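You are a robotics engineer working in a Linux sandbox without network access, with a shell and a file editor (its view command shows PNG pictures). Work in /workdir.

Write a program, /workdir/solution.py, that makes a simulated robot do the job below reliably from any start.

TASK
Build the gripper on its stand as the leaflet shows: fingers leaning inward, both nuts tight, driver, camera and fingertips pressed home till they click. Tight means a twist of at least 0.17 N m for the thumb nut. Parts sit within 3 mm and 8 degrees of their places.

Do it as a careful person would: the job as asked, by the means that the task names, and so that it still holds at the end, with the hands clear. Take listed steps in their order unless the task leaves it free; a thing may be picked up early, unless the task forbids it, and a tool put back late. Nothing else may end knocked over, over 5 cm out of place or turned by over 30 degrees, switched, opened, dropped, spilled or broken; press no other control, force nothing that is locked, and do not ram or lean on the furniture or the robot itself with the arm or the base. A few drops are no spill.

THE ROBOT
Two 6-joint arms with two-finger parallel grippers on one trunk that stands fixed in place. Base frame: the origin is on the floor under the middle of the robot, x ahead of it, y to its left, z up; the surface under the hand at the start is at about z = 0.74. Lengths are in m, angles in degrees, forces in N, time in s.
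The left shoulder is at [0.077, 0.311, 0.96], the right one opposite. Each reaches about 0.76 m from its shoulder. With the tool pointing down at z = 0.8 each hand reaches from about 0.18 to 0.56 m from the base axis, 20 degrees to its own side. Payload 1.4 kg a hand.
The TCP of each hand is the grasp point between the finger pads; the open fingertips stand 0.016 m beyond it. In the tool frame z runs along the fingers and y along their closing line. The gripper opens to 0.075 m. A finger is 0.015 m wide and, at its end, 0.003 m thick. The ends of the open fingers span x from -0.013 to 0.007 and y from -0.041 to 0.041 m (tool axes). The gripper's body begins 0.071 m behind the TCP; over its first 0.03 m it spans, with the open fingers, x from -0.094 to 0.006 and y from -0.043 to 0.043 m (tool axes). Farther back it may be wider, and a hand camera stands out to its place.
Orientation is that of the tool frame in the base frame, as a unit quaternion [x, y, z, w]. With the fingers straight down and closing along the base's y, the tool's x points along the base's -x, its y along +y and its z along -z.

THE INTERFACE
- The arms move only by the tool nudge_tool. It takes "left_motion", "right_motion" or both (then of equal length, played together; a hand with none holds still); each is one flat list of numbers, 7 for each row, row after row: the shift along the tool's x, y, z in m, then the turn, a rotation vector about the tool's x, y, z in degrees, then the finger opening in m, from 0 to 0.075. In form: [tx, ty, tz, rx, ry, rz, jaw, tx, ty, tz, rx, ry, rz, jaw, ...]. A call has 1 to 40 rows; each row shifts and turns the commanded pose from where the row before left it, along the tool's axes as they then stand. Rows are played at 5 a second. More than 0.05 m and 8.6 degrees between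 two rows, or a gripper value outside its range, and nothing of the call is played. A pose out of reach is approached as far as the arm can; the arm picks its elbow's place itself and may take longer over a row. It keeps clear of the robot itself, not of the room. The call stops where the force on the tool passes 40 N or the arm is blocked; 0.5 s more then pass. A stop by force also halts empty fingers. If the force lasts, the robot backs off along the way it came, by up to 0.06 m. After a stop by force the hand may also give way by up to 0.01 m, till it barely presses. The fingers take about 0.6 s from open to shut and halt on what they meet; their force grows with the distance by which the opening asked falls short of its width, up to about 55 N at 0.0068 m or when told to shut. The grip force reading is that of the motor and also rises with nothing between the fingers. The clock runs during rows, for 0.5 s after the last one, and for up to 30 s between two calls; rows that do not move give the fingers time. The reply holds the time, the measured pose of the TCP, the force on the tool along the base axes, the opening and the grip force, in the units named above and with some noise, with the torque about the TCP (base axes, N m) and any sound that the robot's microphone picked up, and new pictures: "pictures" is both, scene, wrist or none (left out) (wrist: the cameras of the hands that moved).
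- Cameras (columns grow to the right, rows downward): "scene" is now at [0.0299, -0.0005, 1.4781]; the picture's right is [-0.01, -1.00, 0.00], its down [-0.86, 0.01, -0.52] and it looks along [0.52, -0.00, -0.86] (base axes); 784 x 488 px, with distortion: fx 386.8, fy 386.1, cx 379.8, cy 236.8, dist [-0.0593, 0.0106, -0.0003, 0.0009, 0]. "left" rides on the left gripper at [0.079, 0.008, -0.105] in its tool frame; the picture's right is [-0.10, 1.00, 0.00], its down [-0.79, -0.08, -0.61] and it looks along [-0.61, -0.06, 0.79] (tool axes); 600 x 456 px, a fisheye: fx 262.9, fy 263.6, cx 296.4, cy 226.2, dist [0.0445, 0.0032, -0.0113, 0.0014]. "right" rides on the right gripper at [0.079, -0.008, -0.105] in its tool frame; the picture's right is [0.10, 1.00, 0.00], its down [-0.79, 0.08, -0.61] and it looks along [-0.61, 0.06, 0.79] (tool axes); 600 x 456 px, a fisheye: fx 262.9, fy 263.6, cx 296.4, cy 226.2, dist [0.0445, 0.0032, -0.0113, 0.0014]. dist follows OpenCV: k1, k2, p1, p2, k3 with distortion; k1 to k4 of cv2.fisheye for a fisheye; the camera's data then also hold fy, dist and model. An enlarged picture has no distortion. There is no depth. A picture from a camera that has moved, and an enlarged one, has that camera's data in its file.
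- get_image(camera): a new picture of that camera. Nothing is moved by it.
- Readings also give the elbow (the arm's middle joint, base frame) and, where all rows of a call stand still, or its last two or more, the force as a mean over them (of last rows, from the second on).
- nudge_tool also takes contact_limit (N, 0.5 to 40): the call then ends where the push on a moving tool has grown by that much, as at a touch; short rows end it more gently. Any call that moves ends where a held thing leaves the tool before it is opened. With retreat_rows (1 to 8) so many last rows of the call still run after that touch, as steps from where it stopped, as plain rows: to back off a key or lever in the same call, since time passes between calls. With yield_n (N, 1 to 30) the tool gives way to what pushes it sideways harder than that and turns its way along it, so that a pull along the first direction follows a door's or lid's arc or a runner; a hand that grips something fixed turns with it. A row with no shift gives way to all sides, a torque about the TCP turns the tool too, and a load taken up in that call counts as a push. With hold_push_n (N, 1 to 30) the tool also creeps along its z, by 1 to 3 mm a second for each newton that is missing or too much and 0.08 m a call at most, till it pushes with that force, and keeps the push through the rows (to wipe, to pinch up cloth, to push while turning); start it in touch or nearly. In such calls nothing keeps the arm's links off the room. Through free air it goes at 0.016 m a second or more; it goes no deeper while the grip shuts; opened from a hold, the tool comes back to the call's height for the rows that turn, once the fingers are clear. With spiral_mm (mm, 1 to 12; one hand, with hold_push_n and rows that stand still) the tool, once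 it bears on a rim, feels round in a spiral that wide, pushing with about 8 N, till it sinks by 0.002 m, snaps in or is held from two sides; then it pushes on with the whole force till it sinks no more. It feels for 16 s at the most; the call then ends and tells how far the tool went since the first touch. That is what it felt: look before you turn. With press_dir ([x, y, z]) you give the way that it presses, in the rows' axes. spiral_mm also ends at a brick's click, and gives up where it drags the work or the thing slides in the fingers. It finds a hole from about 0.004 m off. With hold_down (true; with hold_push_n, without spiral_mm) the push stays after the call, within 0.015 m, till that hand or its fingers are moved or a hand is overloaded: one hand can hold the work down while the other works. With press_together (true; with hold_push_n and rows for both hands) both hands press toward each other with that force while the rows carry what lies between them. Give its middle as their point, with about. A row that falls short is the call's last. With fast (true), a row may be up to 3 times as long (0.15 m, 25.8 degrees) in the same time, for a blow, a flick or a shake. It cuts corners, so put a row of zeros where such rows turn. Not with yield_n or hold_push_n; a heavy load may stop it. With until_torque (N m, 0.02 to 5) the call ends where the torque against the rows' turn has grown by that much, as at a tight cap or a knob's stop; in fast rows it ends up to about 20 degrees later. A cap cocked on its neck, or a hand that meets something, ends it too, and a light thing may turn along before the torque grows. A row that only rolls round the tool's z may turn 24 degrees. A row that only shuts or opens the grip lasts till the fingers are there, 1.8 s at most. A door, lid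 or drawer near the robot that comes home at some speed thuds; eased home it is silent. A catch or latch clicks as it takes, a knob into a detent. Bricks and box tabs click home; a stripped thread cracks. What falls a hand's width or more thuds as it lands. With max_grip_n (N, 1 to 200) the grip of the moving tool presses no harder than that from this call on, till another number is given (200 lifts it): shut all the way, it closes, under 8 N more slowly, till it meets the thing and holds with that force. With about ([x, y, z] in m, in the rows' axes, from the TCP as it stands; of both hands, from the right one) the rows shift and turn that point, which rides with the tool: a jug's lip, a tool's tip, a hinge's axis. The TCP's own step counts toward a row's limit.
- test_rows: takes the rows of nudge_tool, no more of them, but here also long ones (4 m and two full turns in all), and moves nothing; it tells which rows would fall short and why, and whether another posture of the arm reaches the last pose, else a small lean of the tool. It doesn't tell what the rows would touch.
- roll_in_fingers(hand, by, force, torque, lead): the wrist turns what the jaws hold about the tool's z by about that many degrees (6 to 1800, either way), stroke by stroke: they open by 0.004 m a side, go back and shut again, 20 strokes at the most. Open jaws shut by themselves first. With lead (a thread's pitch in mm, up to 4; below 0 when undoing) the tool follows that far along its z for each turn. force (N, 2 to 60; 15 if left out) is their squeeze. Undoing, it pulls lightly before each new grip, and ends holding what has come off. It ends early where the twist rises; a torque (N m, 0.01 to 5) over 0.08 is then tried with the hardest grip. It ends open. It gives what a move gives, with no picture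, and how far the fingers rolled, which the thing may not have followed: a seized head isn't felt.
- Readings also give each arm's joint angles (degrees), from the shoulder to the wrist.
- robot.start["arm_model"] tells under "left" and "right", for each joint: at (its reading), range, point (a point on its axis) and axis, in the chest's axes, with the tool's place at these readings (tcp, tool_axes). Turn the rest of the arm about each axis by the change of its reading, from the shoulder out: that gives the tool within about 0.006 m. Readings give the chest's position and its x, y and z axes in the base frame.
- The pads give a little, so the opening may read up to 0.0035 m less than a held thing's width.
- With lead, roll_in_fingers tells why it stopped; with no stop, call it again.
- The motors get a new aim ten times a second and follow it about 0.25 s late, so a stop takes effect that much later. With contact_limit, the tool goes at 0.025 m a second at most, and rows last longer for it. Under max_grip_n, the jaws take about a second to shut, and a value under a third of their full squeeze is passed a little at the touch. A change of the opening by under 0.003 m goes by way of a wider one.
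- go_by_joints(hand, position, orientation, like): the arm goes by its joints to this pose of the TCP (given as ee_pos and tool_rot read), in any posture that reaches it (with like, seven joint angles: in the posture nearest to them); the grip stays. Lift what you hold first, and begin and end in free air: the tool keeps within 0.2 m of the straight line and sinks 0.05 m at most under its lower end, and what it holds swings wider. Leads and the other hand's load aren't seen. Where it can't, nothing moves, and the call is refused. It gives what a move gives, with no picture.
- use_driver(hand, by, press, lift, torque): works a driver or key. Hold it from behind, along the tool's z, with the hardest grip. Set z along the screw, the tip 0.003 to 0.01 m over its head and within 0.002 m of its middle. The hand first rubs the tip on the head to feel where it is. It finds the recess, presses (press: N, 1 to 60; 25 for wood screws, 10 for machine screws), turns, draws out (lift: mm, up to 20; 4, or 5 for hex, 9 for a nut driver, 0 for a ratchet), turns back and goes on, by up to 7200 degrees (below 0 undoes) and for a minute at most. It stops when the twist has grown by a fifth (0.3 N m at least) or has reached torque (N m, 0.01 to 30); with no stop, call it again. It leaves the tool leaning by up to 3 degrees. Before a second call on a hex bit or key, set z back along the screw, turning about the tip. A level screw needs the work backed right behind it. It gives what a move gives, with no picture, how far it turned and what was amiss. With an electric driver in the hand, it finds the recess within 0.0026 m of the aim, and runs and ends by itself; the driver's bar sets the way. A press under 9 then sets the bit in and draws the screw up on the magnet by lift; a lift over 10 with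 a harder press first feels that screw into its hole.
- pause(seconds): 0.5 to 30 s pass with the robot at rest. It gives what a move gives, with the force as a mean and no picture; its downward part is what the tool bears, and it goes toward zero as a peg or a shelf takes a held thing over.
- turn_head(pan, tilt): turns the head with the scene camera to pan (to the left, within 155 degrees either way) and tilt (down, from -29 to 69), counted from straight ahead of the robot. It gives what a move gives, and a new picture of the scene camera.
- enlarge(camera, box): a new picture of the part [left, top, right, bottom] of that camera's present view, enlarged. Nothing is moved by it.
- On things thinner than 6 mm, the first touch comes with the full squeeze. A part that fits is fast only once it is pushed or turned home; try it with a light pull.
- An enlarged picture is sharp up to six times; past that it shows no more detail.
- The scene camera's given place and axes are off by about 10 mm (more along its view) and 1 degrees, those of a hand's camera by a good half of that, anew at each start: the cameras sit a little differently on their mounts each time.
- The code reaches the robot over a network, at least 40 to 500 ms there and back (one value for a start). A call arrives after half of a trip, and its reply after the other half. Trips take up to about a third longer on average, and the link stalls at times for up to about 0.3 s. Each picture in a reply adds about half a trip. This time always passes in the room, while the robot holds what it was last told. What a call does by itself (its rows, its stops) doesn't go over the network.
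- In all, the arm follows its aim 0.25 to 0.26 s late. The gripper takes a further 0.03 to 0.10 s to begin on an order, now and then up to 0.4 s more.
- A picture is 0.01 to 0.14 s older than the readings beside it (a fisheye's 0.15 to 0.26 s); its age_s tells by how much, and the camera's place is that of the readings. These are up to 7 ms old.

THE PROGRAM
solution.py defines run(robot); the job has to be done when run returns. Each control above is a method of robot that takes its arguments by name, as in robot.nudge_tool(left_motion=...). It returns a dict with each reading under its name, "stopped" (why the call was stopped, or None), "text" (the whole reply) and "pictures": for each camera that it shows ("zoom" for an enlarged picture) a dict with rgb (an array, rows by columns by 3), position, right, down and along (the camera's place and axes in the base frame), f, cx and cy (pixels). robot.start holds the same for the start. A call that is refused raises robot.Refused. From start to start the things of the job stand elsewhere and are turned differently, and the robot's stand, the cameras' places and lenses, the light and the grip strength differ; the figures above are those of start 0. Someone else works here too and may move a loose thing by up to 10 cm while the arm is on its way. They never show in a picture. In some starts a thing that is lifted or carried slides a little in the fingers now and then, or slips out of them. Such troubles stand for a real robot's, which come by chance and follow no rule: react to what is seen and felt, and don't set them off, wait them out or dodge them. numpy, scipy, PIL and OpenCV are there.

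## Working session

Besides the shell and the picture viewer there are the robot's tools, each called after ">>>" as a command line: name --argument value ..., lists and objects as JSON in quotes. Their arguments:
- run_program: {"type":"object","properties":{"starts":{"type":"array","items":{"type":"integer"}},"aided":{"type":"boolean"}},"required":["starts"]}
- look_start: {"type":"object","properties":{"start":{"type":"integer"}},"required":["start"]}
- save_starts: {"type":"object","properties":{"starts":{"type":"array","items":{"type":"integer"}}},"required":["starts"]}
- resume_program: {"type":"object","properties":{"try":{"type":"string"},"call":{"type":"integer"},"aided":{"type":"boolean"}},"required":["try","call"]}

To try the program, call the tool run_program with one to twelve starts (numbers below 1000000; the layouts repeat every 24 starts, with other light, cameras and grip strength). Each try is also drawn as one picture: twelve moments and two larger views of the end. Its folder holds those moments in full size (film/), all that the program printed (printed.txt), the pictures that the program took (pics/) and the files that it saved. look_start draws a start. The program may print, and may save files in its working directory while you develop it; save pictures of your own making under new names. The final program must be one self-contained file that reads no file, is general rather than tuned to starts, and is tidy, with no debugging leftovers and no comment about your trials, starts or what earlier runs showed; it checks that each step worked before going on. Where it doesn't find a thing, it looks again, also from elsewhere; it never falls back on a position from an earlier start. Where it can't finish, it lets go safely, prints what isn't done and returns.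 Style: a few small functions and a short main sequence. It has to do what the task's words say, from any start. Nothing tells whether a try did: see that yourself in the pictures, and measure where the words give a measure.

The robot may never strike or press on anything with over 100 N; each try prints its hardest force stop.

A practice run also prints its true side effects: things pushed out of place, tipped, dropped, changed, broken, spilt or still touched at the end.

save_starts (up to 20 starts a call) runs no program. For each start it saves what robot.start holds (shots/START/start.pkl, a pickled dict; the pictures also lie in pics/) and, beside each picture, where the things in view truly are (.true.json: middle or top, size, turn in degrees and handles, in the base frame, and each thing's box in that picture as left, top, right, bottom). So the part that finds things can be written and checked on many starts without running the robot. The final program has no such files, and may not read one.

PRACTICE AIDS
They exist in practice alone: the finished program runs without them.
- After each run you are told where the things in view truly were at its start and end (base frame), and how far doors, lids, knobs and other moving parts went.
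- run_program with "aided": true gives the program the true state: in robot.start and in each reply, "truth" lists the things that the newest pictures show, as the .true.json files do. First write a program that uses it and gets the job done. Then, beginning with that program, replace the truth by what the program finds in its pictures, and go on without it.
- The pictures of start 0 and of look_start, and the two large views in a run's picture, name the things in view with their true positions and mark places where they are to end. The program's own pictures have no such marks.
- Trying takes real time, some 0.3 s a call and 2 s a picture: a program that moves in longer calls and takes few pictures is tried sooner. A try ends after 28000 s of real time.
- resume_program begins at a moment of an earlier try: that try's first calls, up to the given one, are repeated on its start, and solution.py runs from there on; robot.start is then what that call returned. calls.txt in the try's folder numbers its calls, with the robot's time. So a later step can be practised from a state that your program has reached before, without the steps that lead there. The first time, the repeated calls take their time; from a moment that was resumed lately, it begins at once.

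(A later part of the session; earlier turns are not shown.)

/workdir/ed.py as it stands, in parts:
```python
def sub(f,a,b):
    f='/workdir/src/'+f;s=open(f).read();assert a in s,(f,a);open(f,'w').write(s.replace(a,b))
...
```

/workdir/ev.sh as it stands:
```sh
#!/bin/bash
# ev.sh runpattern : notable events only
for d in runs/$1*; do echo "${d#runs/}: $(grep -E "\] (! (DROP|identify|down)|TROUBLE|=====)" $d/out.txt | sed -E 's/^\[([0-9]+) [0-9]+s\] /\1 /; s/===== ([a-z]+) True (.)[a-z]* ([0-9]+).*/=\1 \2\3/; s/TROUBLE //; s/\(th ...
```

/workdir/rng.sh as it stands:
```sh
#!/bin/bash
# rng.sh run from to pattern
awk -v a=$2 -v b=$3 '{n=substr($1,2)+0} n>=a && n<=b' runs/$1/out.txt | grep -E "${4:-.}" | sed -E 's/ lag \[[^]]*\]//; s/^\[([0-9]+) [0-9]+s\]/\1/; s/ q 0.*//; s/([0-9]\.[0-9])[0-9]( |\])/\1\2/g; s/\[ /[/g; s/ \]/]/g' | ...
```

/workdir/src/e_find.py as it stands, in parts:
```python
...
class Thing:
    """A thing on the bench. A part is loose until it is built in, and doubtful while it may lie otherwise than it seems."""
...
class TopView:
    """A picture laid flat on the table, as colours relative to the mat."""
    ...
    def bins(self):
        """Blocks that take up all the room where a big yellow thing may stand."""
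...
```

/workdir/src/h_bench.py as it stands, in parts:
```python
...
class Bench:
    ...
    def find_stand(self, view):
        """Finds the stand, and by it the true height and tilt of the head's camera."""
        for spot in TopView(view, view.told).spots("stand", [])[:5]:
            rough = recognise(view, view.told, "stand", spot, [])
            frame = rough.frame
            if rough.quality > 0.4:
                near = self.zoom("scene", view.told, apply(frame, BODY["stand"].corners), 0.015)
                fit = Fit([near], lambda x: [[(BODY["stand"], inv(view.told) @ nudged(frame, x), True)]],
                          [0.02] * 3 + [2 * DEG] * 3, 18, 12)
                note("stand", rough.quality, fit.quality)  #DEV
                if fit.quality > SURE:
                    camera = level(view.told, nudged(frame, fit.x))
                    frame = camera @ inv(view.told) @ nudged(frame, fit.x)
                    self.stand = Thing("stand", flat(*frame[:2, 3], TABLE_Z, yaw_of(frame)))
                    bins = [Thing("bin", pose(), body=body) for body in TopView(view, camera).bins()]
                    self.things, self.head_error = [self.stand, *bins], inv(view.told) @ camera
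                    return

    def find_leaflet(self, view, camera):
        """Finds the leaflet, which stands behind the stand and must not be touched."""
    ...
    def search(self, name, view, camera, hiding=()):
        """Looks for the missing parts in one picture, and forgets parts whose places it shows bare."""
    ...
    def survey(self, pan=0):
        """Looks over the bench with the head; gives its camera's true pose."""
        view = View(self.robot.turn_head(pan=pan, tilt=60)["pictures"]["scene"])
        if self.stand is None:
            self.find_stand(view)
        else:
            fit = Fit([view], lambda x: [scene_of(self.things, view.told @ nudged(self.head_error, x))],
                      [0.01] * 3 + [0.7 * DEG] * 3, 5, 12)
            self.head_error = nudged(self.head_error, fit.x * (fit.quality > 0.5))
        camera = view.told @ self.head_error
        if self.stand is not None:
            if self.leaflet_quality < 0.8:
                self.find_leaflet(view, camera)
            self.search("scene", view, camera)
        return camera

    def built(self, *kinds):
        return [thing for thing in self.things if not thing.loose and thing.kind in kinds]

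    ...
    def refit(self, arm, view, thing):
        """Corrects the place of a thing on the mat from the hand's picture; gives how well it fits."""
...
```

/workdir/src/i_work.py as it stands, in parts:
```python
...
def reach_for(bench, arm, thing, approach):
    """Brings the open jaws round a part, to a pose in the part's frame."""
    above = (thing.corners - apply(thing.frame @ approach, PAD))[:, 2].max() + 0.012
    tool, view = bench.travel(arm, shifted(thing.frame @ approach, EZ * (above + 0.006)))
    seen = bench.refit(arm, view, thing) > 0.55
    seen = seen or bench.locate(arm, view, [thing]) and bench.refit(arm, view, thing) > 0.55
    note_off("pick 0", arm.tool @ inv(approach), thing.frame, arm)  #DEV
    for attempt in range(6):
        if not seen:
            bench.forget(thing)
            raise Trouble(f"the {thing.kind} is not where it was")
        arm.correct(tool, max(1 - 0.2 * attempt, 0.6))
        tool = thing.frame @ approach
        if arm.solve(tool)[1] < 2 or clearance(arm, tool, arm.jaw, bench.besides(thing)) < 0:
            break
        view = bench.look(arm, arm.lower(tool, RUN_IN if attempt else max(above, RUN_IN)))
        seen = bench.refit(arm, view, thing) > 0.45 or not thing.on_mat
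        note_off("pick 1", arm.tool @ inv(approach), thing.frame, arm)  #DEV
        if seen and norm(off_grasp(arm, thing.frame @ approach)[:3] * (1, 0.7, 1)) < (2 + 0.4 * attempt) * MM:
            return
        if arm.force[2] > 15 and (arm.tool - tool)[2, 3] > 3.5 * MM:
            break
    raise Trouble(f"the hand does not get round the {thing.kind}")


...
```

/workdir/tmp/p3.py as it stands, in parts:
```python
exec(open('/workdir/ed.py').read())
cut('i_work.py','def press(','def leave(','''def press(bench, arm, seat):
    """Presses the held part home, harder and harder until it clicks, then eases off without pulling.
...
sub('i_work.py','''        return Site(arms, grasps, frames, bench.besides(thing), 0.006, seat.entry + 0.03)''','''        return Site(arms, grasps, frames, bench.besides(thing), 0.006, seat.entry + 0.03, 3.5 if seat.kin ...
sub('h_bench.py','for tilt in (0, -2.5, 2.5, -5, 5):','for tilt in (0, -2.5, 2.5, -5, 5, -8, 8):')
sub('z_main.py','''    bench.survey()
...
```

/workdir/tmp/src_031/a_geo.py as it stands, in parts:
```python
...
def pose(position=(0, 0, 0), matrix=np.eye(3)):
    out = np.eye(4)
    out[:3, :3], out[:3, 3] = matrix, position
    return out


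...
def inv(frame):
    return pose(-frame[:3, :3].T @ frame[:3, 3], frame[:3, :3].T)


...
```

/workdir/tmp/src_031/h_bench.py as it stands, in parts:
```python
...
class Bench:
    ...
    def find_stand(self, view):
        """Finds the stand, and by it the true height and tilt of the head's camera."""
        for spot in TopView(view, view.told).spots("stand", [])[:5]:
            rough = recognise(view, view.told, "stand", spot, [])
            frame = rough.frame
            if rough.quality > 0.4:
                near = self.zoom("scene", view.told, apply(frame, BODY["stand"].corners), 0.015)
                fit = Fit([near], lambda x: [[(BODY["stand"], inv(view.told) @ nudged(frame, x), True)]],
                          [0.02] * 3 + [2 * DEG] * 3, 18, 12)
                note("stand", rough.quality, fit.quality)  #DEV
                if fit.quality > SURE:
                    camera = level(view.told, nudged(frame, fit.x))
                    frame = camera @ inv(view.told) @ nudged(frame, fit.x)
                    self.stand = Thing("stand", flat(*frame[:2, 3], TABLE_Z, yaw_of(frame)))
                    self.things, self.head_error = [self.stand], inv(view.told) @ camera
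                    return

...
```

```bash
cd /workdir && python - <<'EOF'
exec(open('ed.py').read())
sub('h_bench.py','''                    bins = [Thing("bin", pose(), body=body) for body in TopView(view, camera).bins()]
                    self.things, self.head_error = [self.stand, *bins], inv(view.told) @ camera
''','''                    self.things, self.head_error = [self.stand], inv(view.told) @ camera
''')
sub('h_bench.py','''                self.find_leaflet(view, camera)
            self.search("scene", view, camera)
''','''                self.find_leaflet(view, camera)
            if not self.built("bin"):
                self.things += [Thing("bin", pose(), body=body) for body in TopView(view, camera).bins()]
            self.search("scene", view, camera)
''')
EOF
./mk.sh; cp -r src tmp/src_032
```

```text
2223 solution.py
```

>>> run_program --starts '[87,88,76,97,98,99]' --aided true

```text
start 87: the program ran to its end; ended at 1856 s after 643 calls; force stops 0; side effects: none; picture: runs/032_start87/film.png
truly, at the start (base frame, m): gear motor middle [0.409, 0.206, 0.772], turned 122.0 degrees; guide channel middle [0.326, 0.416, 0.748], turned -35.0 degrees; pinion middle [0.493, 0.204, 0.751], turned -78.0 degrees; slotted cover middle [0.343, -0.245, 0.744], turned 168.0 degrees; toothed slider middle [0.333, 0.048, 0.757], turned 179.0 degrees; gripper finger middle [0.532, -0.335, 0.774], turned -23.0 degrees; toothed slider middle [0.547, 0.428, 0.757], turned 155.0 degrees; gripper finger middle [0.433, -0.161, 0.774], turned 39.0 degrees; motor driver middle [0.346, 0.125, 0.756], turned -16.0 degrees; thumb nut middle [0.618, 0.066, 0.747], turned -71.0 degrees; rubber fingertip middle [0.306, -0.04, 0.753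], turned -80.0 degrees; thumb nut middle [0.555, -0.402, 0.747], turned -60.0 degrees; rubber fingertip middle [0.483, -0.095, 0.753], turned 57.0 degrees; palm camera middle [0.463, 0.272, 0.754], turned 114.0 degrees
truly, at the end (base frame, m): gear motor middle [0.485, 0.05, 0.798], turned 63.0 degrees; guide channel middle [0.485, 0.05, 0.818], turned -90.0 degrees; pinion middle [0.485, 0.05, 0.826], turned -69.0 degrees; slotted cover middle [0.485, 0.05, 0.83], turned 90.0 degrees; toothed slider middle [0.485, 0.031, 0.833], turned -91.0 degrees; gripper finger middle [0.486, 0.018, 0.87], turned -91.0 degrees; toothed slider middle [0.486, 0.068, 0.833], turned 89.0 degrees; gripper finger middle [0.486, 0.081, 0.87], turned 89.0 degrees; motor driver middle [0.485, 0.087, 0.783], turned -90.0 degrees; thumb nut middle [0.485, 0.116, 0.841], turned -158.0 degrees; rubber fingertip middle [0.486, 0.029, 0.903], turned -91.0 degrees; thumb nut middle [0.485, -0.016, 0.841], turned -37.0 degrees; rubber fingertip middle [0.486, 0.07, 0.903], turned 89.0 degrees; palm camera middle [0.439, 0.05, 0.799], turned 90.0 degrees
trouble: the slider is not where it was
The gripper is built.

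start 88: the program ran to its end; ended at 1814 s after 579 calls; force stops 0; side effects: none; picture: runs/032_start88/film.png
truly, at the start (base frame, m): gear motor middle [0.541, 0.453, 0.772], turned 91.0 degrees; guide channel middle [0.336, 0.371, 0.748], turned -86.0 degrees; pinion middle [0.501, -0.126, 0.751], turned 89.0 degrees; slotted cover middle [0.408, -0.463, 0.744], turned -48.0 degrees; toothed slider middle [0.287, 0.001, 0.757], turned 1.0 degrees; gripper finger middle [0.526, -0.23, 0.774], turned 157.0 degrees; toothed slider middle [0.334, 0.121, 0.757], turned 22.0 degrees; gripper finger middle [0.691, -0.311, 0.774], turned -34.0 degrees; motor driver middle [0.577, 0.042, 0.756], turned -39.0 degrees; thumb nut middle [0.307, -0.149, 0.747], turned 110.0 degrees; rubber fingertip middle [0.613, 0.151, 0.753], turned 177.0 degrees; thumb nut middle [0.556, -0.306, 0.747], turned 10.0 degrees; rubber fingertip middle [0.351, -0.156, 0.753], turned -91.0 degrees; palm camera middle [0.361, -0.013, 0.754], turned 29.0 degrees
truly, at the end (base frame, m): gear motor middle [0.485, 0.0, 0.798], turned 45.0 degrees; guide channel middle [0.485, 0.0, 0.818], turned 90.0 degrees; pinion middle [0.485, 0.0, 0.826], turned 118.0 degrees; slotted cover middle [0.485, 0.001, 0.83], turned 90.0 degrees; toothed slider middle [0.484, -0.018, 0.833], turned -90.0 degrees; gripper finger middle [0.484, -0.031, 0.87], turned -90.0 degrees; gripper finger middle [0.485, 0.031, 0.87], turned 90.0 degrees; motor driver middle [0.485, 0.037, 0.783], turned -91.0 degrees; thumb nut middle [0.485, 0.066, 0.841], turned 80.0 degrees; rubber fingertip middle [0.485, 0.021, 0.903], turned 90.0 degrees; thumb nut middle [0.485, -0.066, 0.841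], turned 60.0 degrees; rubber fingertip middle [0.484, -0.02, 0.903], turned -91.0 degrees; palm camera middle [0.439, 0.0, 0.799], turned 90.0 degrees
trouble: the pinion is not where it was
The gripper is built.

start 76: the program ran to its end; ended at 1701 s after 592 calls; force stops 0; side effects: none; picture: runs/032_start76/film.png
truly, at the start (base frame, m): gear motor middle [0.358, 0.201, 0.772], turned 129.0 degrees; guide channel middle [0.16, 0.492, 0.748], turned -92.0 degrees; pinion middle [0.255, 0.725, 0.751], turned -59.0 degrees; slotted cover middle [0.519, 0.088, 0.744], turned 173.0 degrees; toothed slider middle [0.247, 0.403, 0.757], turned -45.0 degrees; gripper finger middle [0.298, 0.346, 0.774], turned -106.0 degrees; toothed slider middle [0.316, 0.601, 0.757], turned 25.0 degrees; gripper finger middle [0.541, 0.448, 0.774], turned 35.0 degrees; motor driver middle [0.433, 0.246, 0.756], turned -29.0 degrees; rubber fingertip middle [0.281, 0.25, 0.753], turned 68.0 degrees; thumb nut middle [0.551, 0.264, 0.747], turned -150.0 degrees; rubber fingertip middle [0.541, 0.384, 0.753], turned 57.0 degrees; palm camera middle [0.115, 0.626, 0.754], turned 25.0 degrees
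truly, at the end (base frame, m): gear motor middle [0.414, 0.414, 0.798], turned 88.0 degrees; guide channel middle [0.414, 0.413, 0.818], turned -45.0 degrees; pinion middle [0.414, 0.413, 0.826], turned -92.0 degrees; slotted cover middle [0.414, 0.413, 0.83], turned 135.0 degrees; gripper finger middle [0.435, 0.391, 0.87], turned -45.0 degrees; toothed slider middle [0.426, 0.4, 0.833], turned -45.0 degrees; gripper finger middle [0.391, 0.437, 0.87], turned 135.0 degrees; motor driver middle [0.387, 0.44, 0.783], turned -45.0 degrees; thumb nut middle [0.46, 0.367, 0.841], turned -92.0 degrees; rubber fingertip middle [0.398, 0.431, 0.903], turned -45.0 degrees; thumb nut middle [0.367, 0.46, 0.841], turned 171.0 degrees; rubber fingertip middle [0.428, 0.398, 0.903], turned -45.0 degrees; palm camera middle [0.381, 0.381, 0.799], turned -45.0 degrees
trouble: the slider is not where it was
The gripper is built.

start 97: the program ran to its end; ended at 1909 s after 612 calls; force stops 0; side effects: none; picture: runs/032_start97/film.png
truly, at the start (base frame, m): gear motor middle [0.283, -0.109, 0.772], turned 78.0 degrees; guide channel middle [0.357, 0.362, 0.748], turned -84.0 degrees; pinion middle [0.464, 0.331, 0.751], turned 48.0 degrees; slotted cover middle [0.412, -0.341, 0.744], turned 61.0 degrees; toothed slider middle [0.682, 0.269, 0.757], turned 47.0 degrees; gripper finger middle [0.686, -0.333, 0.774], turned -10.0 degrees; toothed slider middle [0.515, 0.388, 0.757], turned 180.0 degrees; gripper finger middle [0.357, -0.224, 0.774], turned -143.0 degrees; motor driver middle [0.455, 0.182, 0.756], turned -112.0 degrees; thumb nut middle [0.611, -0.337, 0.747], turned -82.0 degrees; rubber fingertip middle [0.454, 0.126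, 0.753], turned 155.0 degrees; thumb nut middle [0.35, -0.149, 0.747], turned 140.0 degrees; rubber fingertip middle [0.442, -0.224, 0.753], turned -178.0 degrees; palm camera middle [0.4, 0.174, 0.754], turned 80.0 degrees
truly, at the end (base frame, m): gear motor middle [0.485, -0.05, 0.798], turned 29.0 degrees; guide channel middle [0.486, -0.05, 0.818], turned 90.0 degrees; pinion middle [0.485, -0.05, 0.826], turned -28.0 degrees; slotted cover middle [0.485, -0.05, 0.83], turned 90.0 degrees; gripper finger middle [0.486, -0.02, 0.87], turned 90.0 degrees; toothed slider middle [0.486, -0.068, 0.833], turned -90.0 degrees; gripper finger middle [0.486, -0.081, 0.87], turned -90.0 degrees; motor driver middle [0.485, -0.013, 0.783], turned 90.0 degrees; thumb nut middle [0.485, 0.016, 0.841], turned -66.0 degrees; rubber fingertip middle [0.486, -0.03, 0.903], turned 90.0 degrees; thumb nut middle [0.485, -0.116, 0.841], turned -71.0 degrees; rubber fingertip middle [0.486, -0.071, 0.904], turned 89.0 degrees; palm camera middle [0.439, -0.05, 0.799], turned 90.0 degrees
trouble: the finger is not where it was
The gripper is built.

start 98: the program ran to its end; ended at 1795 s after 617 calls; force stops 0; side effects: none; picture: runs/032_start98/film.png
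truly, at the start (base frame, m): gear motor middle [0.519, 0.202, 0.772], turned 170.0 degrees; guide channel middle [0.311, 0.321, 0.748], turned 92.0 degrees; pinion middle [0.332, -0.038, 0.751], turned 96.0 degrees; slotted cover middle [0.341, -0.331, 0.744], turned -157.0 degrees; toothed slider middle [0.439, 0.163, 0.757], turned -2.0 degrees; gripper finger middle [0.36, -0.162, 0.774], turned -119.0 degrees; toothed slider middle [0.489, 0.426, 0.757], turned 137.0 degrees; gripper finger middle [0.384, -0.458, 0.774], turned 160.0 degrees; motor driver middle [0.568, 0.137, 0.756], turned -145.0 degrees; thumb nut middle [0.383, 0.022, 0.747], turned -120.0 degrees; rubber fingertip middle [0.503, -0.23, 0.753], turned 109.0 degrees; thumb nut middle [0.464, -0.186, 0.747], turned -163.0 degrees; rubber fingertip middle [0.491, -0.331, 0.753], turned -54.0 degrees; palm camera middle [0.608, 0.262, 0.754], turned -154.0 degrees
truly, at the end (base frame, m): gear motor middle [0.485, 0.0, 0.798], turned 124.0 degrees; guide channel middle [0.485, 0.0, 0.818], turned 90.0 degrees; pinion middle [0.485, 0.0, 0.826], turned -169.0 degrees; slotted cover middle [0.485, 0.001, 0.83], turned -90.0 degrees; toothed slider middle [0.485, -0.018, 0.833], turned -90.0 degrees; gripper finger middle [0.486, 0.03, 0.87], turned 90.0 degrees; gripper finger middle [0.484, -0.031, 0.87], turned -90.0 degrees; motor driver middle [0.485, 0.037, 0.783], turned -90.0 degrees; thumb nut middle [0.485, 0.066, 0.841], turned -163.0 degrees; rubber fingertip middle [0.484, -0.021, 0.904], turned 89.0 degrees; thumb nut middle [0.485, -0.066, 0.841], turned -174.0 degrees; rubber fingertip middle [0.486, 0.02, 0.903], turned -92.0 degrees; palm camera middle [0.439, 0.0, 0.799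], turned -90.0 degrees
The gripper is built.

start 99: the program ran to its end; ended at 1983 s after 658 calls; force stops 0; side effects: none; picture: runs/032_start99/film.png
truly, at the start (base frame, m): gear motor middle [0.606, 0.063, 0.772], turned -32.0 degrees; guide channel middle [0.358, 0.288, 0.748], turned 128.0 degrees; pinion middle [0.588, -0.254, 0.751], turned 10.0 degrees; slotted cover middle [0.314, -0.319, 0.744], turned 70.0 degrees; toothed slider middle [0.483, 0.087, 0.757], turned -76.0 degrees; gripper finger middle [0.412, -0.392, 0.774], turned -149.0 degrees; toothed slider middle [0.49, 0.368, 0.757], turned -171.0 degrees; gripper finger middle [0.404, -0.247, 0.774], turned -37.0 degrees; motor driver middle [0.343, 0.151, 0.756], turned -64.0 degrees; thumb nut middle [0.369, 0.063, 0.747], turned -174.0 degrees; rubber fingertip middle [0.382, -0.063, 0.753], turned 163.0 degrees; thumb nut middle [0.504, -0.343, 0.747], turned 64.0 degrees; rubber fingertip middle [0.347, -0.468, 0.753], turned 94.0 degrees; palm camera middle [0.501, 0.207, 0.754], turned 147.0 degrees
truly, at the end (base frame, m): gear motor middle [0.485, -0.1, 0.798], turned -62.0 degrees; guide channel middle [0.485, -0.099, 0.818], turned 90.0 degrees; pinion middle [0.485, -0.1, 0.826], turned 5.0 degrees; slotted cover middle [0.485, -0.099, 0.83], turned -90.0 degrees; toothed slider middle [0.485, -0.118, 0.833], turned -91.0 degrees; gripper finger middle [0.485, -0.131, 0.87], turned -91.0 degrees; gripper finger middle [0.486, -0.068, 0.87], turned 90.0 degrees; motor driver middle [0.485, -0.063, 0.783], turned -90.0 degrees; thumb nut middle [0.485, -0.034, 0.841], turned -153.0 degrees; rubber fingertip middle [0.485, -0.12, 0.903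], turned 89.0 degrees; thumb nut middle [0.485, -0.166, 0.841], turned 154.0 degrees; rubber fingertip middle [0.486, -0.079, 0.903], turned 90.0 degrees; palm camera middle [0.439, -0.1, 0.799], turned 89.0 degrees
The gripper is built.
```

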